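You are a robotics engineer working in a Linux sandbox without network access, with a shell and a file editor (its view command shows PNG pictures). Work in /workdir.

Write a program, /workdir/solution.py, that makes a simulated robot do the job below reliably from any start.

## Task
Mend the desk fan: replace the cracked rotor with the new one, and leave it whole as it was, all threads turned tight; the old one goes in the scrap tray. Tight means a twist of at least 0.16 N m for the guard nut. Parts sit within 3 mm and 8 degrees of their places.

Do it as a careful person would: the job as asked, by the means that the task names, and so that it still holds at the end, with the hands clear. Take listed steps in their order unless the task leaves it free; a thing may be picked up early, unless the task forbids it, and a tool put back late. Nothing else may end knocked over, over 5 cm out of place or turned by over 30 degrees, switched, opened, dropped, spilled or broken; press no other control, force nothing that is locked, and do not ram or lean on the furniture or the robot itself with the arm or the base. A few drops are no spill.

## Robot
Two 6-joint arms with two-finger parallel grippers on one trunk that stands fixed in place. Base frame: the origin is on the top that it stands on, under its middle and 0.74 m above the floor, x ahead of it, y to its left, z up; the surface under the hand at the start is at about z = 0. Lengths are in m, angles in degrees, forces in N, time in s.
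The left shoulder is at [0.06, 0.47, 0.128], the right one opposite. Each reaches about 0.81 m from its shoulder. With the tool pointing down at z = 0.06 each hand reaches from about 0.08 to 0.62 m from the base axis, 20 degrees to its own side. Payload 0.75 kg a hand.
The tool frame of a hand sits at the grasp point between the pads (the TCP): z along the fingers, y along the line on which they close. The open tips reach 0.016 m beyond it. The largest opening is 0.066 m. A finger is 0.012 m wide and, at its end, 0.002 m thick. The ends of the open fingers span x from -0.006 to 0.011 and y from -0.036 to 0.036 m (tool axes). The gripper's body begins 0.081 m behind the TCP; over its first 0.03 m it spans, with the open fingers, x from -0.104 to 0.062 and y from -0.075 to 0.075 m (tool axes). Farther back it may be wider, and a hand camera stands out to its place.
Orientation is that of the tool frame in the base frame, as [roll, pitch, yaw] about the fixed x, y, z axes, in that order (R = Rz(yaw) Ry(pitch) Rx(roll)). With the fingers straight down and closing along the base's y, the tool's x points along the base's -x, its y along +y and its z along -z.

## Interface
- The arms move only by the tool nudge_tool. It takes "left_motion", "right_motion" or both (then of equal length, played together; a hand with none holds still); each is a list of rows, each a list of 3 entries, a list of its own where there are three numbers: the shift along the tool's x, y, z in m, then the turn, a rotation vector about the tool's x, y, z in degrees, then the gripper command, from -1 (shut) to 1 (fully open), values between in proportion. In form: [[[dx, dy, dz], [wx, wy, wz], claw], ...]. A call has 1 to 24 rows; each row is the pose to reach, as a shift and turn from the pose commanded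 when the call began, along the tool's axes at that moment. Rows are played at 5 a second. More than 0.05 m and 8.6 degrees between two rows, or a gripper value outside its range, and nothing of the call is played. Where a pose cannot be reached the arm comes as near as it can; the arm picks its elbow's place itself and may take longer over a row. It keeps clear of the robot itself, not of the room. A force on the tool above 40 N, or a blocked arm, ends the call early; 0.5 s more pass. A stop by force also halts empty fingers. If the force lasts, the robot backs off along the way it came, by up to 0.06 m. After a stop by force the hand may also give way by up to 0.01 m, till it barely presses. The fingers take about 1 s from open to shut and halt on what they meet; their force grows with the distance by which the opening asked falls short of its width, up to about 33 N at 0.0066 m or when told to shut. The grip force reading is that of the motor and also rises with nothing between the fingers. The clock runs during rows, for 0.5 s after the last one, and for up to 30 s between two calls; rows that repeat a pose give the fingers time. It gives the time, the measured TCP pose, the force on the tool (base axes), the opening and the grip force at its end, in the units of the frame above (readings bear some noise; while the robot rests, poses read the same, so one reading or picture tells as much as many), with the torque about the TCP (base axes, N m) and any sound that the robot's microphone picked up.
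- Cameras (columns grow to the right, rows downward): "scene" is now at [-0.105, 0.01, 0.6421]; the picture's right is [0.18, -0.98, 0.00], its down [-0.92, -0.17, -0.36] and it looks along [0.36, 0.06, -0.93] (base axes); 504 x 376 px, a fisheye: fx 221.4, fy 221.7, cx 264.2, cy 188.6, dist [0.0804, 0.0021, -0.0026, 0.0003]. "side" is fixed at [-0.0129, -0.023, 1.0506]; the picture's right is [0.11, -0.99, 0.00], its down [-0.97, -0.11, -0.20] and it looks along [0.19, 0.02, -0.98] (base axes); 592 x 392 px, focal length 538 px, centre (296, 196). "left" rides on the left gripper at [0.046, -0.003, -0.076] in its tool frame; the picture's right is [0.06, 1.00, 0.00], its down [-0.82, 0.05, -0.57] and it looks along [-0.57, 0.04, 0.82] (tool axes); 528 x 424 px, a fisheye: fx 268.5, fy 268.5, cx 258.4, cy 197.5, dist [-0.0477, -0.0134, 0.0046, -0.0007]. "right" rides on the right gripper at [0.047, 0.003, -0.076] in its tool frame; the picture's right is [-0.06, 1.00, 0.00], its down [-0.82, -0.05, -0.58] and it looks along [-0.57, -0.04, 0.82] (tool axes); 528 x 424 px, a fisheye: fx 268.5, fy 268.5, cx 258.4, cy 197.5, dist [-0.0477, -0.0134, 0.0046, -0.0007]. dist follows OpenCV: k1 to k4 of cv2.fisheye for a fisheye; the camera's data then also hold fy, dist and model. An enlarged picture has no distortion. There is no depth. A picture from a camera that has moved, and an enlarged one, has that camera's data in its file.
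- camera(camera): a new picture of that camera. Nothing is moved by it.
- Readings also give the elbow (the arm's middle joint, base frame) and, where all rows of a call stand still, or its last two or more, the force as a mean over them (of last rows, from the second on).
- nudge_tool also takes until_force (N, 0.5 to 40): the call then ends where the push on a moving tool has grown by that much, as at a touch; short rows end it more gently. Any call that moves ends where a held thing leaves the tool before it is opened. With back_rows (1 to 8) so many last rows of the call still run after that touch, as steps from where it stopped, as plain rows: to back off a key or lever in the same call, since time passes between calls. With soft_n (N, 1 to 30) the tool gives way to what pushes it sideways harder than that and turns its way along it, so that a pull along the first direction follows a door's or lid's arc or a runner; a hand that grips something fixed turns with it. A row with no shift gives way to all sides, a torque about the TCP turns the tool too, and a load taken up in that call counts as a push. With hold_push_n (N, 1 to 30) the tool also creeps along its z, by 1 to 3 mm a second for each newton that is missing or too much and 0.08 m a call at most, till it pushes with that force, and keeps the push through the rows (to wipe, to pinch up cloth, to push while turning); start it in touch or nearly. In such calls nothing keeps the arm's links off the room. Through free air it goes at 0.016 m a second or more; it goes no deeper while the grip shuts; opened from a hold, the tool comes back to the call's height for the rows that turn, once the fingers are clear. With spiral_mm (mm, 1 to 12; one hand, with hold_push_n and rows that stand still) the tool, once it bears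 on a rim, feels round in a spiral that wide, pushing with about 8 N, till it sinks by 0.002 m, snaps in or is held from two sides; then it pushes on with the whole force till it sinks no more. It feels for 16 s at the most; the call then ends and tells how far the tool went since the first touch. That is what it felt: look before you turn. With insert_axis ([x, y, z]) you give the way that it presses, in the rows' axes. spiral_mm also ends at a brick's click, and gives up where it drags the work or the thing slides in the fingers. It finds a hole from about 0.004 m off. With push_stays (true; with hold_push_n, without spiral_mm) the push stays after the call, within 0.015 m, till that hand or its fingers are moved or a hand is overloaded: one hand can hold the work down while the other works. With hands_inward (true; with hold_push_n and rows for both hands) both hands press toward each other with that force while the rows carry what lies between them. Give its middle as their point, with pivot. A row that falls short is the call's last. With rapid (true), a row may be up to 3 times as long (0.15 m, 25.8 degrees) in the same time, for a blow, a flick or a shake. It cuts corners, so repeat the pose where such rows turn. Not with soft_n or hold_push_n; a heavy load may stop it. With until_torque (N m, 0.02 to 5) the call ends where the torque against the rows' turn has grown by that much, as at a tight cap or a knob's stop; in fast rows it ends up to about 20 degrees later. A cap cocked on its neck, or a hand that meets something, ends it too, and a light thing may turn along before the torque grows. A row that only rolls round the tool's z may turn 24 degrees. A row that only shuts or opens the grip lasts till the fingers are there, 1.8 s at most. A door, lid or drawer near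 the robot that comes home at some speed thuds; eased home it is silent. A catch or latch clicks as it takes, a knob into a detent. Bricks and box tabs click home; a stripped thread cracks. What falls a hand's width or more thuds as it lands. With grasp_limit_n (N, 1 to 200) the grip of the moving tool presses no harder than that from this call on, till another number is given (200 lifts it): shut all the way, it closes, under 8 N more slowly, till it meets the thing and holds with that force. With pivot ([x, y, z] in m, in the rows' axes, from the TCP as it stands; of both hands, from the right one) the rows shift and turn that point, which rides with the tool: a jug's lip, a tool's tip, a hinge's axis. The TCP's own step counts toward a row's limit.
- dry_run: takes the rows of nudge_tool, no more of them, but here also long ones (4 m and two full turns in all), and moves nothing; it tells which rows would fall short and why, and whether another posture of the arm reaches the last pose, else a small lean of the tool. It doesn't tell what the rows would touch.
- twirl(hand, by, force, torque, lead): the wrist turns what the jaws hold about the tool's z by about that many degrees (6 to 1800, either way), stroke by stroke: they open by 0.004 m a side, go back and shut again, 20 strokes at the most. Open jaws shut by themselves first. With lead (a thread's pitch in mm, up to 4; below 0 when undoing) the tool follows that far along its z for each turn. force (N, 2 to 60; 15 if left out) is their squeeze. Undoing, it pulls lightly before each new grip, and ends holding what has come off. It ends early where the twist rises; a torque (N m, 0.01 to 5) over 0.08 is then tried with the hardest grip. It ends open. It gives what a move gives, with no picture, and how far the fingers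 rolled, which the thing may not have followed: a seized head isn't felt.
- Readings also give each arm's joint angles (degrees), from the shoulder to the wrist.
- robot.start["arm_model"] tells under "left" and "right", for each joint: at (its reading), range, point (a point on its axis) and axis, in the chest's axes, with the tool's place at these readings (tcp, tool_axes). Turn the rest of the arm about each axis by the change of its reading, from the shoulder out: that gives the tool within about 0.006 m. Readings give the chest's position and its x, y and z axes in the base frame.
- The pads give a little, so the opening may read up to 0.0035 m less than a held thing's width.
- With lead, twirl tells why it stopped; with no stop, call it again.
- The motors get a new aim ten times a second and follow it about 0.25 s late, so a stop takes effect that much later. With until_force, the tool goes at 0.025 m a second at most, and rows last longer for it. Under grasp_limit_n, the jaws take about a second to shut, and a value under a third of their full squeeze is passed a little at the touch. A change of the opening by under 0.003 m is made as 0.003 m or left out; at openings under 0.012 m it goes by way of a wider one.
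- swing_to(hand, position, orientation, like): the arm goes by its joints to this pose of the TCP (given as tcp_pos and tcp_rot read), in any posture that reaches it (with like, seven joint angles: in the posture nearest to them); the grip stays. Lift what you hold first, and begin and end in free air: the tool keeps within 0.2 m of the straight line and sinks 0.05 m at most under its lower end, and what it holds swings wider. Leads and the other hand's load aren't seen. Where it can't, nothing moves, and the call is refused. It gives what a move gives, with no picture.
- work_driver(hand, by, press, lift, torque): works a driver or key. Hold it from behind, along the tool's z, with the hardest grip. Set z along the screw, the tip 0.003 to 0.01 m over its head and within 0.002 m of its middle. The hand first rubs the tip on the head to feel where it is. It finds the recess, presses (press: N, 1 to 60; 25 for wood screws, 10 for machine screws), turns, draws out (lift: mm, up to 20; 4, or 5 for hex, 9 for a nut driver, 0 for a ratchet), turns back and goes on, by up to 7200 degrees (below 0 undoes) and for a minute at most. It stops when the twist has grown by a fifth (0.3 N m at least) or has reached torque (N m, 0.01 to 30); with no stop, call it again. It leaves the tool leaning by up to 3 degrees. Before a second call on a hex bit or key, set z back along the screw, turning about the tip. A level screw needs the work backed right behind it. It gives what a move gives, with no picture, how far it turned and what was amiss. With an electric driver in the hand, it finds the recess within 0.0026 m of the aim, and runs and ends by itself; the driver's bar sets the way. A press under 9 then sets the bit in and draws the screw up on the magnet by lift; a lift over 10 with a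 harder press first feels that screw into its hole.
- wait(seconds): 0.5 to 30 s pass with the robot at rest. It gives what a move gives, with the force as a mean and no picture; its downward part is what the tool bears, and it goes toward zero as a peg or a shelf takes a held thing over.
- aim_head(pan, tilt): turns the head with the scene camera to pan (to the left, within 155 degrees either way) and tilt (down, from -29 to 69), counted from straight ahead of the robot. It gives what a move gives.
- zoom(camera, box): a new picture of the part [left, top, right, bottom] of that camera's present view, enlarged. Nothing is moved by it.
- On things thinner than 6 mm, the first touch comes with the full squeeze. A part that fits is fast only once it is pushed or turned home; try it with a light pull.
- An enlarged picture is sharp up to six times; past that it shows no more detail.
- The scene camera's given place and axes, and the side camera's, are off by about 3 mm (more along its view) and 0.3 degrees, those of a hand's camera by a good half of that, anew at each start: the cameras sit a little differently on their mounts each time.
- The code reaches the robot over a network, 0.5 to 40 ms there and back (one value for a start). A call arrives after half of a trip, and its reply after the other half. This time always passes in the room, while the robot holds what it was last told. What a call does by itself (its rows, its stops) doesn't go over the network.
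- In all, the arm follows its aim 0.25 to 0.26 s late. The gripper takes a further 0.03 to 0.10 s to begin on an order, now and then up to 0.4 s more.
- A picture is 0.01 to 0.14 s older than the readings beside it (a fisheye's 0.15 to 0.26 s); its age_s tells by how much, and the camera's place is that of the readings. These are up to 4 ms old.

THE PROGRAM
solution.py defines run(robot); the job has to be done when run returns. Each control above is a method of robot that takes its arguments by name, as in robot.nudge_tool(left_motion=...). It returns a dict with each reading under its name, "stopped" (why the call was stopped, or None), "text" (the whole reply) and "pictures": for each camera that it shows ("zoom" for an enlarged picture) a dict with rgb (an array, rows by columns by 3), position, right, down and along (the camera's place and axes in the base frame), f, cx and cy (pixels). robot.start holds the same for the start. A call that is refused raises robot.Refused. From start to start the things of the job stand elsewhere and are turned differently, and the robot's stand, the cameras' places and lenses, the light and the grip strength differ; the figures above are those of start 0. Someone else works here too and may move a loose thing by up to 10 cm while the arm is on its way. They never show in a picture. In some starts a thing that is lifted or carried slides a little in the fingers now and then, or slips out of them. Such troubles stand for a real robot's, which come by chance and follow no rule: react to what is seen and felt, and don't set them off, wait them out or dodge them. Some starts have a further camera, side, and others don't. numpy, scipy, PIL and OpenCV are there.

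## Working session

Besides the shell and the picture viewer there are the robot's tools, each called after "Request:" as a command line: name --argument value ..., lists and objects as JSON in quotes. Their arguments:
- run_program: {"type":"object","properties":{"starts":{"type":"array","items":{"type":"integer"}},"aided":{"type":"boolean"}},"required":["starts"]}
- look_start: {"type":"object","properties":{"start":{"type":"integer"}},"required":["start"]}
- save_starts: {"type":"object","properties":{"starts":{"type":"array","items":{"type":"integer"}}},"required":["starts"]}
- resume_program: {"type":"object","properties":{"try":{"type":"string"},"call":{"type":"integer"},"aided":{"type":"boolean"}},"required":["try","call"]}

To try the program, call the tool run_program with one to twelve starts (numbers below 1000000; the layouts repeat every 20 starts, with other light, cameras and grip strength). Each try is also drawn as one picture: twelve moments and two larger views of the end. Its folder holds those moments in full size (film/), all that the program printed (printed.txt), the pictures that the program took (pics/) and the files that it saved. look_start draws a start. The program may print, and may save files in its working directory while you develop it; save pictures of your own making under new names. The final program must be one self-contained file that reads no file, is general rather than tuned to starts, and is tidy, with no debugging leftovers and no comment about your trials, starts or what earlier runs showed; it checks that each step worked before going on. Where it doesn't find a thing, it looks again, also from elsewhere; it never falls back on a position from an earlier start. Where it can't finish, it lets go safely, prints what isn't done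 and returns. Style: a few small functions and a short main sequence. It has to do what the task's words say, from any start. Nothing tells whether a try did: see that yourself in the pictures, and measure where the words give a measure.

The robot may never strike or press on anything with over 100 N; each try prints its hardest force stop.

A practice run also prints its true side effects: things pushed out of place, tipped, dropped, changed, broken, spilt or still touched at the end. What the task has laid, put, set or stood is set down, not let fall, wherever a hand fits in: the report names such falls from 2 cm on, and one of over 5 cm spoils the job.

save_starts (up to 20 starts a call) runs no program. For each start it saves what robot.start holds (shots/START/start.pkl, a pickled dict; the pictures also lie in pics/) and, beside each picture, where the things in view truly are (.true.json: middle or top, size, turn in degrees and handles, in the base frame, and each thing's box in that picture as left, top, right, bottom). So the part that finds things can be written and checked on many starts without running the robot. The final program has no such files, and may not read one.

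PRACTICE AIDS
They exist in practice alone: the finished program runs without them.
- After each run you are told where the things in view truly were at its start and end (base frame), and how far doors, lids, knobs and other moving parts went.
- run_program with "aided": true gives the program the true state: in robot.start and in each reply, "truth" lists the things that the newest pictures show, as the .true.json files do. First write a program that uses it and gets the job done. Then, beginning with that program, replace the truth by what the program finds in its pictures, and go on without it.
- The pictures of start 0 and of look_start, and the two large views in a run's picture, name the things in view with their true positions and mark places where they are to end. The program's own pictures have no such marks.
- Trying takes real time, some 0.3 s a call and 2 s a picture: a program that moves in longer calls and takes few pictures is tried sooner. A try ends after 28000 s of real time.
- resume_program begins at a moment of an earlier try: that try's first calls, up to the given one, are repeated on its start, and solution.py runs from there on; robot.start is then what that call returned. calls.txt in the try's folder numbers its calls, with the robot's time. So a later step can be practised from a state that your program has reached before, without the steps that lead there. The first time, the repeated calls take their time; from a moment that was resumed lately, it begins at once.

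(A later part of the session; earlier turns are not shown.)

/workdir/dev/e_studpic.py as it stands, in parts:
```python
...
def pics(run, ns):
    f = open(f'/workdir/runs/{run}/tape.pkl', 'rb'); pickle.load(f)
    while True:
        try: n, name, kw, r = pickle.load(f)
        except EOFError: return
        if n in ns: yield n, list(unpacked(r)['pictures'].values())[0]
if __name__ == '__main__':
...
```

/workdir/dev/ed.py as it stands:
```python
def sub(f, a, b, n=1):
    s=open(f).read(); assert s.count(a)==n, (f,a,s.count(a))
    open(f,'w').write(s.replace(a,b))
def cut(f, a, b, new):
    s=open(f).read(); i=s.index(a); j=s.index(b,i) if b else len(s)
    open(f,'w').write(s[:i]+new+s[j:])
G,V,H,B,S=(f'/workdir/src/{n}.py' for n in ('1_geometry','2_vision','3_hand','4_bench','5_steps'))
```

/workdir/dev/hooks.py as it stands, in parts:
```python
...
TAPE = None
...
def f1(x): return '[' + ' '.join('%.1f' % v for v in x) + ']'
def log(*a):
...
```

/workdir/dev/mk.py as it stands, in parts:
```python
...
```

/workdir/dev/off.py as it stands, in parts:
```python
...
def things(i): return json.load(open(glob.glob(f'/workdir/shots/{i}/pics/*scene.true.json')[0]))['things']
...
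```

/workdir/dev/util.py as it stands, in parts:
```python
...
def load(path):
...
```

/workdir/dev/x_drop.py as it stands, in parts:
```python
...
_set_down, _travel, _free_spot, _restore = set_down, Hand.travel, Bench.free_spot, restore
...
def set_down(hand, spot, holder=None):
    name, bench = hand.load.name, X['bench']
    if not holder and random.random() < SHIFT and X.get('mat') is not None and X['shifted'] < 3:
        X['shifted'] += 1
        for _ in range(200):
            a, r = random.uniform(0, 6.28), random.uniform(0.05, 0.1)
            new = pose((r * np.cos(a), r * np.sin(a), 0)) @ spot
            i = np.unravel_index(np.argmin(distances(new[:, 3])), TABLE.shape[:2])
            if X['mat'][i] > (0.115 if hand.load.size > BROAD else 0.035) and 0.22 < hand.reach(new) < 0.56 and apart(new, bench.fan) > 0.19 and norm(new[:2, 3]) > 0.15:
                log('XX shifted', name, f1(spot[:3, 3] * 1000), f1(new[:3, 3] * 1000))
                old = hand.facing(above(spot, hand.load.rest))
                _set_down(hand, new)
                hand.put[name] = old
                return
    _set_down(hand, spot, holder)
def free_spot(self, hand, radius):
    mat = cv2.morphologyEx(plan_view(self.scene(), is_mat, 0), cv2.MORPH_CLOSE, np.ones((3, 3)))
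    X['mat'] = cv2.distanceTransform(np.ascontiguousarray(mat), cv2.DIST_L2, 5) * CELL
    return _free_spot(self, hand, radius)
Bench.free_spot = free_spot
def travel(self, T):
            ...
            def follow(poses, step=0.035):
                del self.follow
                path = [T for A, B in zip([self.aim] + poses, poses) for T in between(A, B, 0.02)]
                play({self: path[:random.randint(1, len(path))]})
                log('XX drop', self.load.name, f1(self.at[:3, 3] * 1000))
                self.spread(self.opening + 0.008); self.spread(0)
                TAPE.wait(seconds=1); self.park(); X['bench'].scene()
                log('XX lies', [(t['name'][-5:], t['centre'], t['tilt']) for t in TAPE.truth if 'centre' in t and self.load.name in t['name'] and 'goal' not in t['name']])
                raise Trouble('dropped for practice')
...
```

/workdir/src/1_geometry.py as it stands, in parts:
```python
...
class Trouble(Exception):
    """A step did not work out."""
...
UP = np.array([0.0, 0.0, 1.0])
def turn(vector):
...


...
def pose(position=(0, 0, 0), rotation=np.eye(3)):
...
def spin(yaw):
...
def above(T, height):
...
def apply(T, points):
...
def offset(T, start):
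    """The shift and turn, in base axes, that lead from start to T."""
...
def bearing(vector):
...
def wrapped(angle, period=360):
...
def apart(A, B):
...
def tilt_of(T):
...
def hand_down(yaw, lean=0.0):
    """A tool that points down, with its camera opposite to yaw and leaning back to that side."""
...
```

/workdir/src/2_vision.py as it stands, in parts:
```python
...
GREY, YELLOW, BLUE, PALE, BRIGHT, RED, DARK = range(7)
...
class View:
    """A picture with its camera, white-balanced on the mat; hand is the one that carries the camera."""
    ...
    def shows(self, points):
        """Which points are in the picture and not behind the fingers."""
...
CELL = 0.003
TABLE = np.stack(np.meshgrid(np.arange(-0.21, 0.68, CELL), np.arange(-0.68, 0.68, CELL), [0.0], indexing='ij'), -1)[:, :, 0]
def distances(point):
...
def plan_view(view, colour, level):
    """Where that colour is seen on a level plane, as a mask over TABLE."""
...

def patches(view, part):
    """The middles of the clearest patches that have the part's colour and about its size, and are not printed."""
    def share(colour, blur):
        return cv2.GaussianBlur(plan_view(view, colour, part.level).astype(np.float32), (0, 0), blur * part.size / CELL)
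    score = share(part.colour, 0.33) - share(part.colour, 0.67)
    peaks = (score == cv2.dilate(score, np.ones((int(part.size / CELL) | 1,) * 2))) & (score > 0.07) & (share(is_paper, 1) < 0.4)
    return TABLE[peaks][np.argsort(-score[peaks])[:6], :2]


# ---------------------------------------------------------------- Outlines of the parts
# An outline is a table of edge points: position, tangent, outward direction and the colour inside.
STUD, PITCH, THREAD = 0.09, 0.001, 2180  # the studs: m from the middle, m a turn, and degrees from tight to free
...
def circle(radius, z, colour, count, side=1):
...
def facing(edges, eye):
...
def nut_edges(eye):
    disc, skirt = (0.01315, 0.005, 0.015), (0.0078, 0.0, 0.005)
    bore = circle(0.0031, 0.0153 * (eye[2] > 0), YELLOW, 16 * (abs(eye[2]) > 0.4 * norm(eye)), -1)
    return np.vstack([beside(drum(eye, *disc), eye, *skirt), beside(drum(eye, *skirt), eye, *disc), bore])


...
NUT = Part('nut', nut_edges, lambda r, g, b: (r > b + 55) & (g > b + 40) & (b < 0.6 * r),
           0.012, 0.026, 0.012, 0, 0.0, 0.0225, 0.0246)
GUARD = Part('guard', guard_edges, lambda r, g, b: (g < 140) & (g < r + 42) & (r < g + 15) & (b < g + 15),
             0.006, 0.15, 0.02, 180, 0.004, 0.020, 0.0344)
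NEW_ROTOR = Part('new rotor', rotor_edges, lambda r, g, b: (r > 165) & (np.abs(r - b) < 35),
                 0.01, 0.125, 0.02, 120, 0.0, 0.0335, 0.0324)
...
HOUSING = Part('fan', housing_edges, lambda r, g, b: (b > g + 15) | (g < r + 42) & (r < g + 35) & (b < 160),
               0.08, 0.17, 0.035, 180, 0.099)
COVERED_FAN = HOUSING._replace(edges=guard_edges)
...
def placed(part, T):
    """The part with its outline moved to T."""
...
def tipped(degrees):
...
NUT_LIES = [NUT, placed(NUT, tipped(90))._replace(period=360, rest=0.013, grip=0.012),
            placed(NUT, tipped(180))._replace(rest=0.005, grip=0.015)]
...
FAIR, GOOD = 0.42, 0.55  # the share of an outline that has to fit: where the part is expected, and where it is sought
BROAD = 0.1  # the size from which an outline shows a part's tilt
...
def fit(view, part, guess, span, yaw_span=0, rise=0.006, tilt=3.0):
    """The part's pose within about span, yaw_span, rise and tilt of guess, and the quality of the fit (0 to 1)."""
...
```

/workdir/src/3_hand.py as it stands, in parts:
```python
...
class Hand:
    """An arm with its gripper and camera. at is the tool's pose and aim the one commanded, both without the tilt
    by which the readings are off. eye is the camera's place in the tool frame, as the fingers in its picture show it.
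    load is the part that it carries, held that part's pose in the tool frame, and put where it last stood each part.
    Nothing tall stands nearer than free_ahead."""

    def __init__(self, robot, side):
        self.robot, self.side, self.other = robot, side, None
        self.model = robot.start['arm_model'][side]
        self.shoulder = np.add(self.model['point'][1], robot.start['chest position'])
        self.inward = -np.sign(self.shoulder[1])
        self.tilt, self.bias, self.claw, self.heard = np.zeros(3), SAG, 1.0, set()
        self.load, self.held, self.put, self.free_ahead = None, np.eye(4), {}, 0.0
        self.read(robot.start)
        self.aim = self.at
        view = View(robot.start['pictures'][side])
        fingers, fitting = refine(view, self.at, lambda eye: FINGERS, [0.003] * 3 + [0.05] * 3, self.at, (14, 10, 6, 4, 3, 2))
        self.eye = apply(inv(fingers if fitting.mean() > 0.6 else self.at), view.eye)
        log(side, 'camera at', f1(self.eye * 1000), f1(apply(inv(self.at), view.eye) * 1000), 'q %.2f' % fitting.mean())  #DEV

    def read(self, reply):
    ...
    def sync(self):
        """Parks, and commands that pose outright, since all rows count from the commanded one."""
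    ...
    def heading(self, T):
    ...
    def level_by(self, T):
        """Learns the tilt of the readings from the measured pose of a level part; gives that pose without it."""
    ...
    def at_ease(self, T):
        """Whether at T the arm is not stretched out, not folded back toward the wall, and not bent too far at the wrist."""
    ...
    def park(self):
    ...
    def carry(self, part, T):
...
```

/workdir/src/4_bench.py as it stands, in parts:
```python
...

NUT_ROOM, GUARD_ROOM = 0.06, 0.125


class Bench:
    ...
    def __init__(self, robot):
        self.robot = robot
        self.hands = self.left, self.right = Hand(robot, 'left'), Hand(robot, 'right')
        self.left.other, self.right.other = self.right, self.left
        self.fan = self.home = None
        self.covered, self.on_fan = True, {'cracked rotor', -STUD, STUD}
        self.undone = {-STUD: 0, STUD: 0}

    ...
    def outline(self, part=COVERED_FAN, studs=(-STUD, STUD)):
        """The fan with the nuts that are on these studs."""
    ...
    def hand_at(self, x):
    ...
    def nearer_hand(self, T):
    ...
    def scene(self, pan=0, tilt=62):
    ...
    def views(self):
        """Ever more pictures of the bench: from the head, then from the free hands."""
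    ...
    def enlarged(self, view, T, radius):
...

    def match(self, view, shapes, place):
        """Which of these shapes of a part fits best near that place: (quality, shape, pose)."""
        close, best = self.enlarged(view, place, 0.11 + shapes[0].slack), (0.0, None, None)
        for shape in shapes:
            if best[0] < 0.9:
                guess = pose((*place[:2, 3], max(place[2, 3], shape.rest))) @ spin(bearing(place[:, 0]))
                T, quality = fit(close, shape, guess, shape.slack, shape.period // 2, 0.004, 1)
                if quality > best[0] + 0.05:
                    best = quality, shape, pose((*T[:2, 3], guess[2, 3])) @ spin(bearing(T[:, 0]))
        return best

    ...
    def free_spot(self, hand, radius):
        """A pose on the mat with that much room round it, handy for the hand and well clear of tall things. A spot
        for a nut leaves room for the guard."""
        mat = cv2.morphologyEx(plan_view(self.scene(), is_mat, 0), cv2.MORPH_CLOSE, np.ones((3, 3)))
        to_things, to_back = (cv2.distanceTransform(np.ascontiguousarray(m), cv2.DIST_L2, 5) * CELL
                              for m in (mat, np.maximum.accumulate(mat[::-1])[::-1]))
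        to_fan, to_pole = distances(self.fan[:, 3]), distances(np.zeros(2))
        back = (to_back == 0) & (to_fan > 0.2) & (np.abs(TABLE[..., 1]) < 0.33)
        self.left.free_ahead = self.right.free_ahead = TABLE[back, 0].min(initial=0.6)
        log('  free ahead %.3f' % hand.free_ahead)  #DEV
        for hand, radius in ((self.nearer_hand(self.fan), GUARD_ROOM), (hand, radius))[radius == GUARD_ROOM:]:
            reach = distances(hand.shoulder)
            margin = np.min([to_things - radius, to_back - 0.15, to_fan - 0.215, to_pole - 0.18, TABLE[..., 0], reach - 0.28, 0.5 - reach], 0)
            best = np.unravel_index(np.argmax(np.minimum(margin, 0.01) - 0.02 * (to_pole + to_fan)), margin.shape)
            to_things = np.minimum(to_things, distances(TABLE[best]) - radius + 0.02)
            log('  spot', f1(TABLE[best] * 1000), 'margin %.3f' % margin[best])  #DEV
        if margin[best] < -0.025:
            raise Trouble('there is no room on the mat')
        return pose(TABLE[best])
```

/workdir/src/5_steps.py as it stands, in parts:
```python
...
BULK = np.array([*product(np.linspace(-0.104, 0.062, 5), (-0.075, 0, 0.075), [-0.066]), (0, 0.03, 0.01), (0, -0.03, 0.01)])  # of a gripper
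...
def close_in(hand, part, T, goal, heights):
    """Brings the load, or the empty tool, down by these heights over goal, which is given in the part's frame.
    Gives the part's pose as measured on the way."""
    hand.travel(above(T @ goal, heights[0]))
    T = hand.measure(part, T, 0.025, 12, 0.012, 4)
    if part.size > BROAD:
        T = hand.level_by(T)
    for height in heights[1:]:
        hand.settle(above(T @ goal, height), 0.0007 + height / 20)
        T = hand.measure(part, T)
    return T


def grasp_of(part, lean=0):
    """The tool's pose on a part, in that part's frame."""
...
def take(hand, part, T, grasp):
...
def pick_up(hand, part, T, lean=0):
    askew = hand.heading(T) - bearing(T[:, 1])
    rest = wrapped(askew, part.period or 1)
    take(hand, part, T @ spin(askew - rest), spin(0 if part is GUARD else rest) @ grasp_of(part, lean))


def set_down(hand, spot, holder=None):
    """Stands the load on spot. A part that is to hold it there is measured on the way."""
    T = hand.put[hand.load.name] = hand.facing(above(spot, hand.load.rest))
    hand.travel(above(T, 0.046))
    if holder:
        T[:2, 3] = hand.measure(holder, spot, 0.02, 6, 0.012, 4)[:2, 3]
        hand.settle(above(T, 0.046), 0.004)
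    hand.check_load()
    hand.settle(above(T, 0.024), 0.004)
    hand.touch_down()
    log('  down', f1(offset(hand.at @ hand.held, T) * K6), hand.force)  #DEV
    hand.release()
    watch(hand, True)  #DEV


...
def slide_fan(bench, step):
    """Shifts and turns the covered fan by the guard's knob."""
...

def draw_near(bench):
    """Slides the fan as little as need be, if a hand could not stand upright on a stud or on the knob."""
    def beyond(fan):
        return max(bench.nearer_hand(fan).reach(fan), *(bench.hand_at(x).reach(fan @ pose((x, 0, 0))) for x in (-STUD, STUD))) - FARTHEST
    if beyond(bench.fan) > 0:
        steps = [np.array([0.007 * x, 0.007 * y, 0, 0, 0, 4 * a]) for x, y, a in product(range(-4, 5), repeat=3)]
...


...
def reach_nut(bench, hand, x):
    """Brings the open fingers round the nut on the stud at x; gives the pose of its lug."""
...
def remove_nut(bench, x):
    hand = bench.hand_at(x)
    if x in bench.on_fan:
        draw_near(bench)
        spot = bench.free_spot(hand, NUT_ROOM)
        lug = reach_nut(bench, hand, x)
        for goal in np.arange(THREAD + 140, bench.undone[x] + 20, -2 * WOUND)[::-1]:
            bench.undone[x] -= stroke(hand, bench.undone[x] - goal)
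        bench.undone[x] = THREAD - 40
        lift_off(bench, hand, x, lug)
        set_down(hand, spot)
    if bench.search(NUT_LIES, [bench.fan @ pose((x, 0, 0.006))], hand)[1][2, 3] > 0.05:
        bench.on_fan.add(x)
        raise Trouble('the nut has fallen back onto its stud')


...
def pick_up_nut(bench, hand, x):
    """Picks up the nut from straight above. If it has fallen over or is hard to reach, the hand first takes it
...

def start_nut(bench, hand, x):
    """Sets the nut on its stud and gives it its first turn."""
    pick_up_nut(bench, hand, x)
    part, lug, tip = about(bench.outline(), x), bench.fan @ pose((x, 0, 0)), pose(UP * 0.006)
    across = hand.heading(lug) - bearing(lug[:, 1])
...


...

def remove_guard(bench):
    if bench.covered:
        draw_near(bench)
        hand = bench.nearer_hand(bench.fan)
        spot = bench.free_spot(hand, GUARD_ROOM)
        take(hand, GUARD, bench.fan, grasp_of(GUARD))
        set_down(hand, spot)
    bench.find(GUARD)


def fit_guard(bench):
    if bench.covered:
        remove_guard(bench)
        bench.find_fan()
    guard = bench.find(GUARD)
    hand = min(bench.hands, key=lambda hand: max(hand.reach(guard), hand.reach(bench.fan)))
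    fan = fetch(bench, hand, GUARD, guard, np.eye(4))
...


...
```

```bash
cd /workdir; cp -r src bak/src056; python3 - <<'E'
exec(open('dev/ed.py').read())
sub(V, "    bore = circle(0.0031, 0.0153 * (eye[2] > 0), YELLOW, 16 * (abs(eye[2]) > 0.4 * norm(eye)), -1)\n",
       "    mouth = (0.0031, 0.0153) if eye[2] > 0 else (0.0034, 0.0015)\n    bore = circle(*mouth, YELLOW, 16 * (abs(eye[2]) > 0.4 * norm(eye)), -1)\n")
cut(V, "def patches(view, part):", "# ---------------------------------------------------------------- Outlines", '''def patches(view, part, floor):
    """Poses for the part on a floor at that height: at the clearest patches that have its colour and about its size,
    and are not printed."""
    def share(colour, blur):
        mask = plan_view(view, colour, floor + part.level).astype(np.float32)
        return cv2.GaussianBlur(mask, (0, 0), blur * part.size / CELL)
    score = share(part.colour, 0.33) - share(part.colour, 0.67)
    peaks = score == cv2.dilate(score, np.ones((int(part.size / CELL) | 1,) * 2))
    peaks &= (score > 0.07) & (share(is_paper, 1) < 0.42)
    return [pose(point + UP * (floor + part.rest)) @ spin(-90) for point in TABLE[peaks][np.argsort(-score[peaks])[:6]]]


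''')
sub(H, '''    load is the part that it carries, held that part's pose in the tool frame, and put where it last stood each part.
    Nothing tall stands nearer than free_ahead."""''', '''    load is the part that it carries, and held that part's pose in the tool frame. Nothing tall stands nearer than
    free_ahead."""''')
sub(H, "self.load, self.held, self.put, self.free_ahead = None, np.eye(4), {}, 0.0", "self.load, self.held, self.free_ahead = None, np.eye(4), 0.0")
sub(S, "T = hand.put[hand.load.name] = hand.facing", "T = hand.facing")
sub(B, "NUT_ROOM, GUARD_ROOM = 0.06, 0.125\n", """NUT_ROOM, GUARD_ROOM = 0.06, 0.125
LEVEL, TILTS = [np.zeros(3)], [turn(UP * way) @ [18, 0, 0] for way in range(0, 360, 60)]
""")
sub(B, "self.covered, self.on_fan = True, {'cracked rotor', -STUD, STUD}", "self.on_fan = {'cracked rotor', -STUD, STUD}")
cut(B, "    def match(self", "    def free_spot", '''    def match(self, view, shapes, place, tilts):
        """Which of these shapes of a part fits best near that place, at one of these tilts: (quality, shape, pose)."""
        close, found = self.enlarged(view, place, 0.11 + shapes[0].slack), []
        for shape, tilt in product(shapes, tilts):
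            guess = pose((*place[:2, 3], max(place[2, 3], shape.rest)), turn(tilt)) @ spin(bearing(place[:, 0]))
            T, quality = fit(close, shape, guess, shape.slack, shape.period // 2, *((0.0079, 12) if tilt.any() else (0.004, 1)))
            found.append((quality, shape, T if tilt.any() else pose((*T[:2, 3], guess[2, 3])) @ spin(bearing(T[:, 0]))))
        return max(found, key=lambda match: match[0])

    def places(self, view, part, hand):
        """Where the part's colour shows: loose on top of the fan, and on the mat, nearest to that hand first."""
        on_top = patches(view, part, HOUSING.rest) if part.grip else []
        nuts = [self.fan @ pose((x, 0, 0)) for x in self.on_fan.intersection((-STUD, STUD)) if on_top]
        on_top = [T for T in on_top if apart(T, self.fan) < 0.11 and all(apart(T, nut) > 0.02 for nut in nuts)]
        return on_top + sorted(patches(view, part, 0), key=hand.reach if hand else len)

    def search(self, shapes, likely=(), hand=None):
        """Which of these shapes of a part is seen on the bench, and its pose. It is sought at the likely places and
        wherever its colour shows; a broad part that is loose may lie tilted."""
        part = shapes[0]
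        rim = circle(part.size / 2, 0, DARK, 20)[:, :3]
        for view in self.views():
            places = [T for T in [*likely, *self.places(view, part, hand)] if view.shows(apply(T, rim)).mean() >= 0.9]
            for tilts, place in product([LEVEL, TILTS] if part.grip and part.size > BROAD else [LEVEL], places):
                quality, shape, T = self.match(view, shapes, place, tilts)
                if quality > GOOD:
                    self.park()
                    return shape, T
        raise Trouble(f'the {part.name} is not to be seen')

    def find(self, part, *likely):
        return self.search([part], likely)[1]

    def find_fan(self):
        """Finds the fan, with or without its guard."""
        self.sync()
        fan = self.search([self.outline(COVERED_FAN), self.outline(HOUSING)], [] if self.fan is None else [self.fan])[1]
        along = [0, -1, 0, 0] if self.fan is None else self.fan[:, 0]
        self.fan = fan if fan[:, 0] @ along > 0 else fan @ spin(180)
        self.home = self.fan if self.home is None else self.home

''')
sub(B, '''    def free_spot(self, hand, radius):
        """A pose on the mat with that much room round it, handy for the hand and well clear of tall things. A spot
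        for a nut leaves room for the guard."""''', '''    def free_spot(self, hand, radius, helper=None):
        """A pose on the mat with that much room round it, handy for the hand, within the helper's reach and well clear
        of tall things. A spot for a nut leaves room for the guard while that is still to come off."""''')
cut(B, "        for hand, radius in ((self.nearer", "        if margin[best] < -0.025", '''        wanted = [(self.nearer_hand(self.fan), GUARD_ROOM)] * (radius == NUT_ROOM and 'cracked rotor' in self.on_fan and not helper)
        for hand, radius in wanted + [(hand, radius)]:
            reach, far = distances(hand.shoulder), distances((helper or hand).shoulder)
            margin = np.min([to_things - radius, to_back - 0.15, to_fan - 0.215, to_pole - 0.18, TABLE[..., 0],
                             reach - 0.28, 0.5 - reach, 0.6 - far], 0)
            best = np.unravel_index(np.argmax(np.minimum(margin, 0.01) - 0.02 * (to_pole + to_fan)), margin.shape)
            to_things = np.minimum(to_things, distances(TABLE[best]) - radius + 0.02)
            log('  spot', f1(TABLE[best] * 1000), 'margin %.3f' % margin[best])  #DEV
''')
sub(S, "    if part.size > BROAD:\n        T = hand.level_by(T)", "    if level:\n        T = hand.level_by(T)")
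sub(S, "    hand.travel(above(T @ goal, heights[0]))\n", "    level = part.size > BROAD and tilt_of(T) < 3\n    hand.travel(above(T @ goal, heights[0]))\n")
sub(S, "wrapped(askew, part.period or 1)", "wrapped(askew, part.period)")
cut(S, "    if bench.search(NUT_LIES, [bench.fan", "def start_nut", '''    stand_nut(bench, hand)


def handy(bench, hand, T):
    """Whether the tool at T suits the arm and keeps clear of the fan."""
    points = apply(T, BULK)
    clear = np.all((points[:, 2] > 0.105) | (norm(points[:, :2] - bench.fan[:2, 3], axis=1) > 0.105))
    return clear and hand.at_ease(T) and abs(wrapped(hand.heading(T) - bearing(-T[:, 0]))) < 140


def ways_to_take(bench, hand, lie, T):
    """The hand's grasps on a nut that lies so, each with the turn in which it can then let the nut go. Those that
    leave it nearest to upright come first."""
    yaws = (0, 180) if lie.period else np.add((0, 45, -45, 90, -90, 135, -135), hand.heading(T) - bearing(T[:, 1]))
    grasps = [(spin(yaw) @ grasp_of(lie, lean), lean) for lean in (0, 33, -33) for yaw in yaws]
    ways = [(hand, grasp, pose(rotation=(hand_down(0, end) @ inv(grasp))[:3, :3]))
            for grasp, lean in grasps if handy(bench, hand, T @ grasp) for end in (lean, 0, 47)]
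    return sorted(ways, key=lambda way: round(tilt_of(way[2] @ tipped(90 * NUT_LIES.index(lie)))))


def stand_nut(bench, hand):
    """Sees that a nut stands on the mat where the hand can take it from straight above; gives its pose and that grasp.
    One that has fallen over or is hard to reach is first moved to a free spot by either hand, and righted."""
    for _ in range(6):
        lie, T = bench.search(NUT_LIES, hand=hand)
        ways = ways_to_take(bench, hand, lie, T) or ways_to_take(bench, hand.other, lie, T)
        log('  lie', NUT_LIES.index(lie), f1(T[:3, 3] * 1000), ways and (ways[0][0].side, round(180 - tilt_of(ways[0][1])), round(tilt_of(ways[0][2] @ tipped(90 * NUT_LIES.index(lie))))))  #DEV
        if ways:
            helper, grasp, tip = ways[0]
            if helper is hand and lie is NUT and tilt_of(grasp) > 179 and T[2, 3] < 0.05:
                return T, grasp
            spot = bench.free_spot(hand, NUT_ROOM, helper)
            take(helper, lie, T, grasp)
            helper.carry(placed(lie, tip), helper.at @ helper.held @ inv(tip))
            set_down(helper, spot)
        elif apart(T, bench.fan) < 0.14:
            slide_fan(bench, offset(bench.fan, T) * [1, 1, 0, 0, 0, 0] * 0.03 / apart(T, bench.fan))
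        else:
            raise Trouble('the nut lies out of reach')
    raise Trouble('the nut does not stay upright')


''')
sub(S, "def start_nut(bench, hand, x):\n    \"\"\"Sets the nut on its stud and gives it its first turn.\"\"\"\n    pick_up_nut(bench, hand, x)\n",
       "def start_nut(bench, hand, x):\n    \"\"\"Sets the nut that the hand carries on the stud at x, and gives it its first turn.\"\"\"\n")
sub(S, '''    draw_near(bench)
    hand = bench.hand_at(x)
    lug = (reach_nut if x in bench.on_fan else start_nut)(bench, hand, x)
''', '''    hand = bench.hand_at(x)
    if x in bench.on_fan:
        draw_near(bench)
        lug = reach_nut(bench, hand, x)
    else:
        nut, grasp = stand_nut(bench, hand)
        draw_near(bench)
        take(hand, NUT, nut, grasp)
        lug = start_nut(bench, hand, x)
''')
cut(S, "def remove_guard(bench):", "    hand = min(bench.hands, key=lambda hand: max(", '''def remove_guard(bench):
    """Lays the guard flat on the mat, unless it lies there; gives its pose."""
    for _ in range(3):
        guard = bench.find(GUARD, bench.fan)
        if guard[2, 3] < 0.01:
            return guard
        hand = bench.nearer_hand(guard)
        spot = bench.free_spot(hand, GUARD_ROOM)
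        take(hand, GUARD, guard, grasp_of(GUARD))
        set_down(hand, spot)
    raise Trouble('the guard does not stay on the mat')


def fit_guard(bench):
    guard = remove_guard(bench)
''')
E
grep -n "covered\|\.put" src/*.py; cat > dev/e_tilt.py <<'E'
exec(open('/workdir/dev/e_studpic.py').read().split("if __name__")[0])
QUIET = True; log_fit = lambda *a: None
L = open('/workdir/runs/056_start77/log.txt').read().split('\n'); at = {}
for l in L:
    if 'fit new rotor' in l and 440 < int(l.split()[0]) < 493: at.setdefault(int(l.split()[0]), l)
P = dict(pics('056_start77', range(440, 493)))
for n, l in at.items():
    a = np.array(l.split(' at [')[1].split(']')[0].split(), float) / 1000; d = np.array(l.split(' d [')[1].split(']')[0].split(), float)[:3] / 1000
    v = View(P[n], gain=View(P[max(k for k in P if k < n and P[k].get('model') == 'fisheye')]).gain); t0 = time.time(); out = []
    for tilt in TILTS:
        T, q = fit(v, NEW_ROTOR, pose(a - d, turn(tilt)), 0.02, 60, 0.0079, 12); out.append((q, T))
    q, T = max(out, key=lambda o: o[0])
    print(n, l.split()[5:8], f1((a - d) * 1000), ' '.join('%.2f' % o[0] for o in out), f1(T[:3, 3] * 1000), '%.0f' % tilt_of(T), '%.0fs' % (time.time() - t0))
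E
timeout 550 python3 dev/e_tilt.py
```

```text
src/5_steps.py:118:    """Shifts and turns the covered fan by the guard's knob."""Traceback (most recent call last):
  File "/workdir/dev/e_tilt.py", line 6, in <module>
    P = dict(pics('056_start77', range(440, 493)))
  File "<string>", line 7, in pics
IndexError: list index out of range
```

```bash
cd /workdir; sed -i 's/if n in ns: yield/if n in ns and r["pictures"]: yield/' dev/e_studpic.py; timeout 550 python3 dev/e_tilt.py
```

```text
448 ['S', 'q', '0.28'] [323.3 -46.1 73.0] 0.33 0.37 0.91 0.67 0.30 0.27 [317.4 -66.4 66.6] 24 5s
449 ['S', 'q', '0.34'] [366.0 -80.0 0.0] 0.28 0.30 0.48 0.45 0.36 0.36 [361.5 -74.8 6.3] 22 4s
450 ['S', 'q', '0.23'] [495.0 124.0 0.0] 0.23 0.26 0.29 0.22 0.18 0.24 [503.9 105.5 0.6] 13 3s
451 ['S', 'q', '0.14'] [678.0 556.0 0.0] 0.22 0.25 0.20 0.18 0.13 0.14 [678.2 562.9 1.8] 22 1s
454 ['S', 'q', '0.27'] [323.2 -46.1 73.0] 0.34 0.35 0.88 0.88 0.27 0.25 [318.0 -63.0 67.0] 24 4s
455 ['S', 'q', '0.35'] [369.0 -74.0 0.0] 0.34 0.32 0.48 0.47 0.47 0.29 [364.2 -67.1 6.1] 22 3s
456 ['S', 'q', '0.23'] [495.0 124.0 0.0] 0.24 0.27 0.32 0.29 0.18 0.23 [500.9 100.4 -0.1] 15 2s
457 ['S', 'q', '0.28'] [501.0 -257.0 0.0] 0.28 0.34 0.34 0.24 0.20 0.23 [514.1 -232.3 1.0] 18 3s
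458 ['S', 'q', '0.14'] [678.0 556.0 0.0] 0.23 0.27 0.23 0.19 0.19 0.16 [676.8 564.8 0.7] 30 1s
461 ['S', 'q', '0.29'] [323.2 -46.1 73.0] 0.33 0.36 0.94 0.94 0.32 0.29 [318.3 -68.8 67.4] 24 3s
462 ['S', 'q', '0.35'] [366.0 -86.0 0.0] 0.37 0.29 0.48 0.47 0.41 0.34 [364.9 -80.3 5.2] 20 3s
463 ['S', 'q', '0.13'] [678.0 556.0 0.0] 0.18 0.25 0.20 0.20 0.12 0.15 [677.5 559.7 0.6] 26 2s
464 ['S', 'q', '0.20'] [495.0 121.0 0.0] 0.24 0.26 0.24 0.23 0.18 0.14 [520.4 104.6 1.1] 19 3s
465 ['S', 'q', '0.24'] [498.0 -257.0 0.0] 0.36 0.42 0.34 0.30 0.28 0.23 [514.4 -242.6 1.5] 16 2s
468 ['l', 'q', '0.28'] [285.0 -176.0 0.0] 0.33 0.25 0.85 0.41 0.36 0.39 [304.7 -81.9 61.3] 24 1s
471 ['l', 'q', '0.28'] [480.0 -188.0 0.0] 0.20 0.21 0.24 0.23 0.20 0.25 [503.7 -184.4 2.2] 16 5s
472 ['l', 'q', '0.09'] [678.0 -680.0 0.0] 0.14 0.07 0.12 0.09 0.08 0.11 [661.9 -705.6 6.4] 27 2s
475 ['l', 'q', '0.28'] [495.0 91.0 0.0] 0.21 0.38 0.34 0.25 0.16 0.15 [479.3 47.7 0.4] 29 1s
476 ['l', 'q', '0.13'] [96.0 -680.0 0.0] 0.22 0.17 0.15 0.08 0.11 0.16 [103.7 -692.4 4.6] 20 2s
481 ['r', 'q', '0.29'] [323.3 -46.1 73.0] 0.35 0.36 0.87 0.58 0.45 0.37 [319.3 -70.4 63.2] 24 1s
482 ['r', 'q', '0.32'] [324.0 -14.0 0.0] 0.30 0.32 0.39 0.38 0.39 0.30 [332.4 -28.0 12.4] 24 2s
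485 ['r', 'q', '0.27'] [345.0 -41.0 0.0] 0.30 0.27 0.33 0.29 0.26 0.28 [359.6 -41.3 6.9] 17 4s
486 ['r', 'q', '0.27'] [507.0 -131.0 0.0] 0.19 0.30 0.27 0.21 0.20 0.19 [529.3 -146.1 -0.4] 16 3s
487 ['r', 'q', '0.32'] [510.0 -251.0 0.0] 0.29 0.29 0.34 0.28 0.23 0.24 [538.1 -252.5 -0.7] 25 1s
490 ['r', 'q', '0.25'] [323.2 -46.1 73.0] 0.30 0.40 0.90 0.90 0.32 0.25 [326.1 -49.4 79.2] 22 2s
491 ['r', 'q', '0.32'] [378.0 -35.0 0.0] 0.35 0.29 0.33 0.36 0.33 0.36 [382.5 -10.1 4.7] 6 2s
```

```bash
cd /workdir; python3 - <<'E'
exec(open('dev/ed.py').read())
sub(B, "A spot for a nut leaves room for the guard while that is still to come off.", "A spot for a nut leaves room for the guard.")
sub(B, '''        wanted = [(self.nearer_hand(self.fan), GUARD_ROOM)] * (radius == NUT_ROOM and 'cracked rotor' in self.on_fan and not helper)
        for hand, radius in wanted + [(hand, radius)]:
''', '''        for hand, radius in [(self.nearer_hand(self.fan), GUARD_ROOM)] * (radius == NUT_ROOM) + [(hand, radius)]:
''')
sub(B, "NUT_ROOM, GUARD_ROOM = 0.06, 0.125", "NUT_ROOM, LEANING_ROOM, GUARD_ROOM = 0.06, 0.095, 0.125")
sub(S, "bench.free_spot(hand, NUT_ROOM, helper)", "bench.free_spot(hand, LEANING_ROOM, helper)")
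sub(S, "        set_down(hand, spot)\n    stand_nut(bench, hand)\n", "        set_down(hand, spot)\n    if bench.search(NUT_LIES, hand=hand)[1][2, 3] > 0.05:\n        stand_nut(bench, hand)\n")
X = 'dev/x_drop.py'
sub(X, '''                old = hand.facing(above(spot, hand.load.rest))
                _set_down(hand, new)
                hand.put[name] = old
                return''', '''                return _set_down(hand, new)''')
sub(X, "def free_spot(self, hand, radius):", "def free_spot(self, hand, radius, helper=None):")
sub(X, "_free_spot(self, hand, radius)", "_free_spot(self, hand, radius, helper)")
sub(X, "path[:random.randint(1, len(path))]", "path[:random.choice([random.randint(1, 4), len(path), random.randint(1, len(path))])]")
open(X, 'a').write('''FLIP = 0.0
_fit_nut = fit_nut
def fit_nut(bench, x):
    hand = bench.hand_at(x)
    if x not in X:
        X[x] = True
        for _ in range(random.choice([1, 2]) * (random.random() < FLIP)):
            drop, X['drop'], X['shifted'] = X['drop'], set(), 9
            lie, T = bench.search(NUT_LIES, hand=hand)
            _, grasp, tip = ways_to_take(bench, hand, lie, T)[-1]
            spot = bench.free_spot(hand, LEANING_ROOM)
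            take(hand, lie, T, grasp)
            hand.carry(placed(lie, tip), hand.at @ hand.held @ inv(tip))
            set_down(hand, spot); hand.park(); bench.scene()
            log('XX flipped', [(t['centre'], t['tilt']) for t in TAPE.truth if 'centre' in t and 'nut' in t['name'] and t['centre'][2] < .05])
    _fit_nut(bench, x)
STEPS = tuple((n, globals()[f.__name__], *d) for n, f, *d in STEPS)
''')
E
python3 dev/mk.py X=x_drop.py FLIP=0.6 "DROP_PARTS=range(6)" SHIFT=0.3
```

```text
(no output)
```

Request:
run_program --starts '[83,84,88,89,91,92,93,94]' --aided true

```text
start 83: the program ran to its end; ended at 1371 s after 920 calls; force stops 0; side effects: none; picture: runs/057_start83/film.png
truly, at the start (base frame, m): desk fan middle [0.201, -0.033, 0.053], turned -74.0 degrees; fan guard middle [0.201, -0.033, 0.104], turned -74.0 degrees; new rotor middle [0.147, -0.27, 0.014], turned -13.0 degrees; guard nut middle [0.177, 0.054, 0.106], turned -74.0 degrees; guard nut middle [0.226, -0.119, 0.106], turned -74.0 degrees; cracked rotor middle [0.2, -0.035, 0.078], turned -74.0 degrees; scrap tray top [0.199, 0.239, 0.004], turned -123.0 degrees; leaflet middle [0.51, 0.028, 0.133], turned -97.0 degrees; scrap tray middle [0.199, 0.239, 0.015], turned -123.0 degrees
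truly, at the end (base frame, m): 
Trouble in taking the right nut off: dropped for practice
Trouble in doing up the left nut: out of reach
Trouble in clearing away: out of reach
Trouble in doing up the left nut: out of reach
Trouble in clearing away: out of reach
Trouble in clearing away: out of reach
Trouble in doing up the left nut: out of reach
Trouble in doing up the left nut: out of reach
Trouble in clearing away: out of reach
Trouble in clearing away: out of reach
Trouble in doing up the left nut: out of reach
Trouble in clearing away: out of reach
Trouble in clearing away: out of reach
Trouble in clearing away: out of reach
Not done: doing up the left nut, leaving the fan in its place

start 84: the program ran to its end; ended at 1286 s after 899 calls; force stops 12, the hardest at 40 N; side effects: df nut is still touched; picture: runs/057_start84/film.png
truly, at the start (base frame, m): desk fan middle [0.343, -0.041, 0.053], turned -76.0 degrees; fan guard middle [0.343, -0.041, 0.104], turned -76.0 degrees; new rotor middle [0.203, -0.321, 0.014], turned -124.0 degrees; guard nut middle [0.322, 0.046, 0.106], turned -76.0 degrees; guard nut middle [0.364, -0.129, 0.106], turned -76.0 degrees; cracked rotor middle [0.342, -0.043, 0.078], turned -76.0 degrees; scrap tray top [0.194, 0.219, 0.004], turned -109.0 degrees; leaflet middle [0.587, -0.12, 0.133], turned -93.0 degrees; scrap tray middle [0.194, 0.219, 0.015], turned -109.0 degrees
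truly, at the end (base frame, m): desk fan middle [0.351, -0.042, 0.063], turned -69.0 degrees; fan guard middle [0.348, -0.032, 0.113], turned -69.0 degrees; new rotor middle [0.347, -0.038, 0.088], turned -124.0 degrees; guard nut middle [0.733, 0.368, 0.013], turned -148.0 degrees; guard nut middle [0.379, -0.115, 0.133], turned -11.0 degrees; cracked rotor middle [0.193, 0.219, 0.018], turned -105.0 degrees; scrap tray top [0.194, 0.219, 0.004], turned -109.0 degrees; leaflet middle [0.587, -0.12, 0.133], turned -93.0 degrees; scrap tray middle [0.194, 0.219, 0.015], turned -109.0 degrees
nut: out of reach
Trouble in clearing away: out of reach
Trouble in clearing away: out of reach
Trouble in clearing away: out of reach
Trouble in doing up the left nut: out of reach
Trouble in doing up the left nut: stopped in row 4 (left hand): the force on the tool passed its limit at 40 N (the readings are from after the stop); the commanded pose is now the measured one
Trouble in clearing away: stopped in row 5 (left hand): the force on the tool passed its limit at 40 N (the readings are from after the stop); the commanded pose is now the measured one
Trouble in clearing away: stopped in row 6 (left hand): the force on the tool passed its limit at 40 N (the readings are from after the stop); the commanded pose is now the measured one
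Trouble in clearing away: stopped in row 4 (left hand): the force on the tool passed its limit at 40 N (the readings are from after the stop); the commanded pose is now the measured one
Trouble in doing up the left nut: stopped in row 4 (left hand): the force on the tool passed its limit at 40 N (the readings are from after the stop); the commanded pose is now the measured one
Trouble in clearing away: stopped in row 5 (left hand): the force on the tool passed its limit at 40 N (the readings are from after the stop); the commanded pose is now the measured one
Trouble in clearing away: stopped in row 6 (left hand): the force on the tool passed its limit at 40 N (the readings are from after the stop); the commanded pose is now the measured one
Trouble in clearing away: stopped in row 6 (left hand): the force on the tool passed its limit at 40 N (the readings are from after the stop); the commanded pose is now the measured one
Trouble in doing up the left nut: stopped in row 3 (left hand): the force on the tool passed its limit at 40 N (the readings are from after the stop); the commanded pose is now the measured one
Trouble in clearing away: stopped in row 4 (left hand): the force on the tool passed its limit at 40 N (the readings are from after the stop); the commanded pose is now the measured one
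Trouble in clearing away: stopped in row 6 (left hand): the force on the tool passed its limit at 40 N (the readings are from after the stop); the commanded pose is now the measured one
Trouble in clearing away: stopped in row 4 (left hand): the force on the tool passed its limit at 40 N (the readings are from after the stop); the commanded pose is now the measured one
Not done: doing up the left nut, leaving the fan in its place

start 88: the program ran to its end; ended at 1217 s after 794 calls; force stops 0; side effects: none; picture: runs/057_start88/film.png
truly, at the start (base frame, m): desk fan middle [0.206, 0.027, 0.053], turned -97.0 degrees; fan guard middle [0.206, 0.027, 0.104], turned -97.0 degrees; new rotor middle [0.168, -0.251, 0.014], turned -37.0 degrees; guard nut middle [0.216, 0.117, 0.106], turned -97.0 degrees; guard nut middle [0.196, -0.062, 0.106], turned -97.0 degrees; cracked rotor middle [0.204, 0.026, 0.078], turned -97.0 degrees; scrap tray top [0.265, 0.325, 0.004], turned -94.0 degrees; leaflet middle [0.524, -0.015, 0.133], turned -96.0 degrees; scrap tray middle [0.265, 0.325, 0.015], turned -94.0 degrees
truly, at the end (base frame, m): desk fan middle [0.211, 0.03, 0.053], turned -95.0 degrees; fan guard middle [0.211, 0.029, 0.104], turned -95.0 degrees; new rotor middle [0.212, 0.027, 0.078], turned -29.0 degrees; guard nut middle [0.218, 0.119, 0.107], turned -91.0 degrees; guard nut middle [0.204, -0.06, 0.106], turned 53.0 degrees; cracked rotor middle [0.262, 0.329, 0.018], turned -119.0 degrees; scrap tray top [0.266, 0.325, 0.004], turned -94.0 degrees; scrap tray middle [0.266, 0.325, 0.015], turned -94.0 degrees
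Trouble in taking the left nut off: dropped for practice
The fan is mended.

start 89: the program ran to its end; ended at 1067 s after 728 calls; force stops 0; side effects: none; picture: runs/057_start89/film.png
truly, at the start (base frame, m): desk fan middle [0.308, -0.007, 0.053], turned -62.0 degrees; fan guard middle [0.308, -0.007, 0.104], turned -62.0 degrees; new rotor middle [0.284, -0.256, 0.014], turned -79.0 degrees; guard nut middle [0.265, 0.072, 0.106], turned -62.0 degrees; guard nut middle [0.35, -0.087, 0.106], turned -62.0 degrees; cracked rotor middle [0.307, -0.01, 0.078], turned -62.0 degrees; scrap tray top [0.227, 0.279, 0.004], turned -98.0 degrees; scrap tray middle [0.227, 0.279, 0.015], turned -98.0 degrees; leaflet middle [0.586, 0.089, 0.133], turned -96.0 degrees
truly, at the end (base frame, m): desk fan middle [0.307, -0.007, 0.053], turned -55.0 degrees; fan guard middle [0.307, -0.007, 0.104], turned -55.0 degrees; new rotor middle [0.307, -0.009, 0.078], turned -59.0 degrees; guard nut middle [0.424, 0.449, 0.013], turned 87.0 degrees; guard nut middle [0.359, -0.081, 0.107], turned 137.0 degrees; cracked rotor middle [0.226, 0.286, 0.018], turned -137.0 degrees; scrap tray top [0.228, 0.278, 0.004], turned -98.0 degrees; scrap tray middle [0.228, 0.278, 0.015], turned -98.0 degrees
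Trouble in taking the right nut off: dropped for practice
Trouble in doing up the right nut: out of reach
Trouble in clearing away: out of reach
Trouble in clearing away: out of reach
Trouble in clearing away: out of reach
Trouble in doing up the right nut: out of reach
Trouble in doing up the left nut: out of reach
Trouble in clearing away: out of reach
Trouble in clearing away: out of reach
Trouble in clearing away: out of reach
Trouble in doing up the left nut: out of reach
Trouble in clearing away: out of reach
Trouble in clearing away: out of reach
Trouble in clearing away: out of reach
Trouble in doing up the left nut: out of reach
Trouble in clearing away: out of reach
Trouble in clearing away: out of reach
Trouble in clearing away: out of reach
Trouble in doing up the left nut: out of reach
Trouble in clearing away: out of reach
Trouble in clearing away: out of reach
Trouble in clearing away: out of reach
Trouble in doing up the left nut: out of reach
Trouble in clearing away: out of reach
Trouble in clearing away: out of reach
Trouble in clearing away: out of reach
Not done: doing up the left nut, leaving the fan in its place

start 91: the program ran to its end; ended at 1191 s after 778 calls; force stops 0; side effects: none; picture: runs/057_start91/film.png
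truly, at the start (base frame, m): desk fan middle [0.236, -0.013, 0.053], turned -46.0 degrees; fan guard middle [0.236, -0.013, 0.104], turned -46.0 degrees; new rotor middle [0.419, -0.299, 0.014], turned -150.0 degrees; guard nut middle [0.173, 0.052, 0.106], turned -46.0 degrees; guard nut middle [0.298, -0.078, 0.106], turned -46.0 degrees; cracked rotor middle [0.236, -0.015, 0.078], turned -46.0 degrees; scrap tray top [0.163, 0.232, 0.004], turned -88.0 degrees; leaflet middle [0.535, 0.104, 0.133], turned -97.0 degrees; scrap tray middle [0.163, 0.232, 0.015], turned -88.0 degrees
truly, at the end (base frame, m): desk fan middle [0.232, -0.013, 0.053], turned -41.0 degrees; fan guard middle [0.233, -0.014, 0.104], turned -40.0 degrees; new rotor middle [0.23, -0.015, 0.078], turned -102.0 degrees; guard nut middle [0.164, 0.045, 0.107], turned 101.0 degrees; guard nut middle [0.301, -0.072, 0.107], turned 50.0 degrees; cracked rotor middle [0.161, 0.235, 0.018], turned -151.0 degrees; scrap tray top [0.164, 0.231, 0.004], turned -88.0 degrees; scrap tray middle [0.164, 0.231, 0.015], turned -88.0 degrees; leaflet middle [0.535, 0.104, 0.133], turned -97.0 degrees
Trouble in fitting the guard: dropped for practice
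The fan is mended.

start 92: the program ran to its end; ended at 1086 s after 739 calls; force stops 0; side effects: none; picture: runs/057_start92/film.png
truly, at the start (base frame, m): desk fan middle [0.282, -0.047, 0.053], turned -74.0 degrees; fan guard middle [0.282, -0.047, 0.104], turned -74.0 degrees; new rotor middle [0.276, -0.275, 0.014], turned 128.0 degrees; guard nut middle [0.257, 0.039, 0.106], turned -74.0 degrees; guard nut middle [0.307, -0.133, 0.106], turned -74.0 degrees; cracked rotor middle [0.281, -0.049, 0.078], turned -74.0 degrees; scrap tray top [0.193, 0.225, 0.004], turned -80.0 degrees; leaflet middle [0.52, 0.004, 0.133], turned -91.0 degrees; scrap tray middle [0.193, 0.225, 0.015], turned -80.0 degrees
truly, at the end (base frame, m): desk fan middle [0.287, -0.043, 0.053], turned -69.0 degrees; fan guard middle [0.288, -0.043, 0.104], turned -69.0 degrees; new rotor middle [0.286, -0.041, 0.078], turned 147.0 degrees; guard nut middle [0.254, 0.041, 0.107], turned 69.0 degrees; guard nut middle [0.32, -0.127, 0.107], turned -105.0 degrees; cracked rotor middle [0.192, 0.227, 0.018], turned -109.0 degrees; scrap tray top [0.193, 0.224, 0.004], turned -80.0 degrees; scrap tray middle [0.193, 0.224, 0.015], turned -80.0 degrees
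Trouble in taking the right nut off: dropped for practice
The fan is mended.

start 93: the program ran to its end; ended at 939 s after 665 calls; force stops 0; side effects: none; picture: runs/057_start93/film.png
truly, at the start (base frame, m): desk fan middle [0.315, -0.054, 0.053], turned -105.0 degrees; fan guard middle [0.315, -0.054, 0.104], turned -105.0 degrees; new rotor middle [0.146, -0.257, 0.014], turned -1.0 degrees; guard nut middle [0.338, 0.033, 0.106], turned -105.0 degrees; guard nut middle [0.292, -0.141, 0.106], turned -105.0 degrees; cracked rotor middle [0.313, -0.056, 0.078], turned -105.0 degrees; scrap tray top [0.29, 0.213, 0.004], turned -99.0 degrees; scrap tray middle [0.29, 0.213, 0.015], turned -99.0 degrees; leaflet middle [0.562, -0.047, 0.133], turned -90.0 degrees
truly, at the end (base frame, m): desk fan middle [0.325, -0.052, 0.053], turned -102.0 degrees; fan guard middle [0.326, -0.051, 0.104], turned -102.0 degrees; new rotor middle [0.327, -0.054, 0.078], turned -8.0 degrees; guard nut middle [0.159, 0.088, 0.008], turned -123.0 degrees; guard nut middle [0.113, -0.153, 0.013], turned -10.0 degrees; cracked rotor middle [0.289, 0.211, 0.018], turned -45.0 degrees; scrap tray top [0.29, 0.213, 0.004], turned -99.0 degrees; scrap tray middle [0.29, 0.213, 0.015], turned -99.0 degrees; leaflet middle [0.562, -0.047, 0.133], turned -90.0 degrees
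Trouble in fitting the new rotor: dropped for practice
Trouble in doing up the right nut: out of reach
Trouble in clearing away: out of reach
Trouble in clearing away: out of reach
Trouble in clearing away: out of reach
Trouble in doing up the right nut: out of reach
Trouble in clearing away: out of reach
Trouble in clearing away: stopped in row 5 (right hand): the arm was blocked (upper arm on something outside); the commanded pose is now the measured one
Trouble in clearing away: stopped in row 2 (right hand): the arm was blocked (upper arm on something outside); the commanded pose is now the measured one
Trouble in doing up the right nut: out of reach
Trouble in clearing away: out of reach
Trouble in clearing away: out of reach
Trouble in clearing away: out of reach
Trouble in doing up the right nut: out of reach
Trouble in clearing away: out of reach
Trouble in clearing away: out of reach
Trouble in clearing away: out of reach
Trouble in doing up the right nut: out of reach
Trouble in clearing away: out of reach
Trouble in clearing away: out of reach
Trouble in clearing away: out of reach
Not done: doing up the right nut, doing up the left nut, leaving the fan in its place

start 94: the program ran to its end; ended at 852 s after 610 calls; force stops 0; side effects: none; picture: runs/057_start94/film.png
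truly, at the start (base frame, m): desk fan middle [0.367, 0.022, 0.053], turned -110.0 degrees; fan guard middle [0.367, 0.022, 0.104], turned -110.0 degrees; new rotor middle [0.346, -0.275, 0.014], turned -13.0 degrees; guard nut middle [0.398, 0.106, 0.106], turned -110.0 degrees; guard nut middle [0.337, -0.063, 0.106], turned -110.0 degrees; cracked rotor middle [0.365, 0.02, 0.078], turned -110.0 degrees; scrap tray top [0.346, 0.262, 0.004], turned -91.0 degrees; scrap tray middle [0.346, 0.262, 0.015], turned -91.0 degrees; leaflet middle [0.622, 0.042, 0.133], turned -90.0 degrees
truly, at the end (base frame, m): desk fan middle [0.363, 0.038, 0.053], turned -104.0 degrees; fan guard middle [0.364, 0.038, 0.104], turned -104.0 degrees; new rotor middle [0.365, 0.037, 0.078], turned 14.0 degrees; guard nut middle [0.349, 0.45, 0.008], turned -76.0 degrees; guard nut middle [0.259, -0.177, 0.013], turned -34.0 degrees; cracked rotor middle [0.331, 0.265, 0.018], turned -25.0 degrees; scrap tray top [0.346, 0.262, 0.004], turned -91.0 degrees; scrap tray middle [0.346, 0.262, 0.015], turned -91.0 degrees
he right nut: out of reach
Trouble in clearing away: out of reach
Trouble in clearing away: out of reach
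Trouble in clearing away: out of reach
Trouble in doing up the right nut: out of reach
Trouble in clearing away: stopped in row 2 (right hand): the arm was blocked (upper arm on something outside); the commanded pose is now the measured one
Trouble in clearing away: stopped in row 1 (right hand): the arm was blocked (upper arm on something outside); the commanded pose is now the measured one
Trouble in clearing away: stopped in row 1 (right hand): the arm was blocked (upper arm on something outside); the commanded pose is now the measured one
Trouble in doing up the right nut: out of reach
Trouble in clearing away: stopped in row 2 (right hand): the arm was blocked (upper arm on something outside); the commanded pose is now the measured one
Trouble in clearing away: stopped in row 2 (right hand): the arm was blocked (upper arm on something outside); the commanded pose is now the measured one
Trouble in clearing away: stopped in row 2 (right hand): the arm was blocked (upper arm on something outside); the commanded pose is now the measured one
Trouble in doing up the right nut: stopped in row 2 (right hand): the arm was blocked (upper arm on something outside); the commanded pose is now the measured one
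Trouble in clearing away: stopped in row 2 (right hand): the arm was blocked (upper arm on something outside); the commanded pose is now the measured one
Trouble in clearing away: stopped in row 2 (right hand): the arm was blocked (upper arm on something outside); the commanded pose is now the measured one
Trouble in clearing away: stopped in row 2 (right hand): the arm was blocked (upper arm on something outside); the commanded pose is now the measured one
Trouble in doing up the right nut: stopped in row 4 (right hand): the arm was blocked (upper arm on something outside); the commanded pose is now the measured one
Trouble in clearing away: stopped in row 1 (right hand): the arm was blocked (upper arm on something outside); the commanded pose is now the measured one
Trouble in clearing away: stopped in row 1 (right hand): the arm was blocked (upper arm on something outside); the commanded pose is now the measured one
Trouble in clearing away: stopped in row 1 (right hand): the arm was blocked (upper arm on something outside); the commanded pose is now the measured one
Not done: doing up the right nut, doing up the left nut, leaving the fan in its place
```

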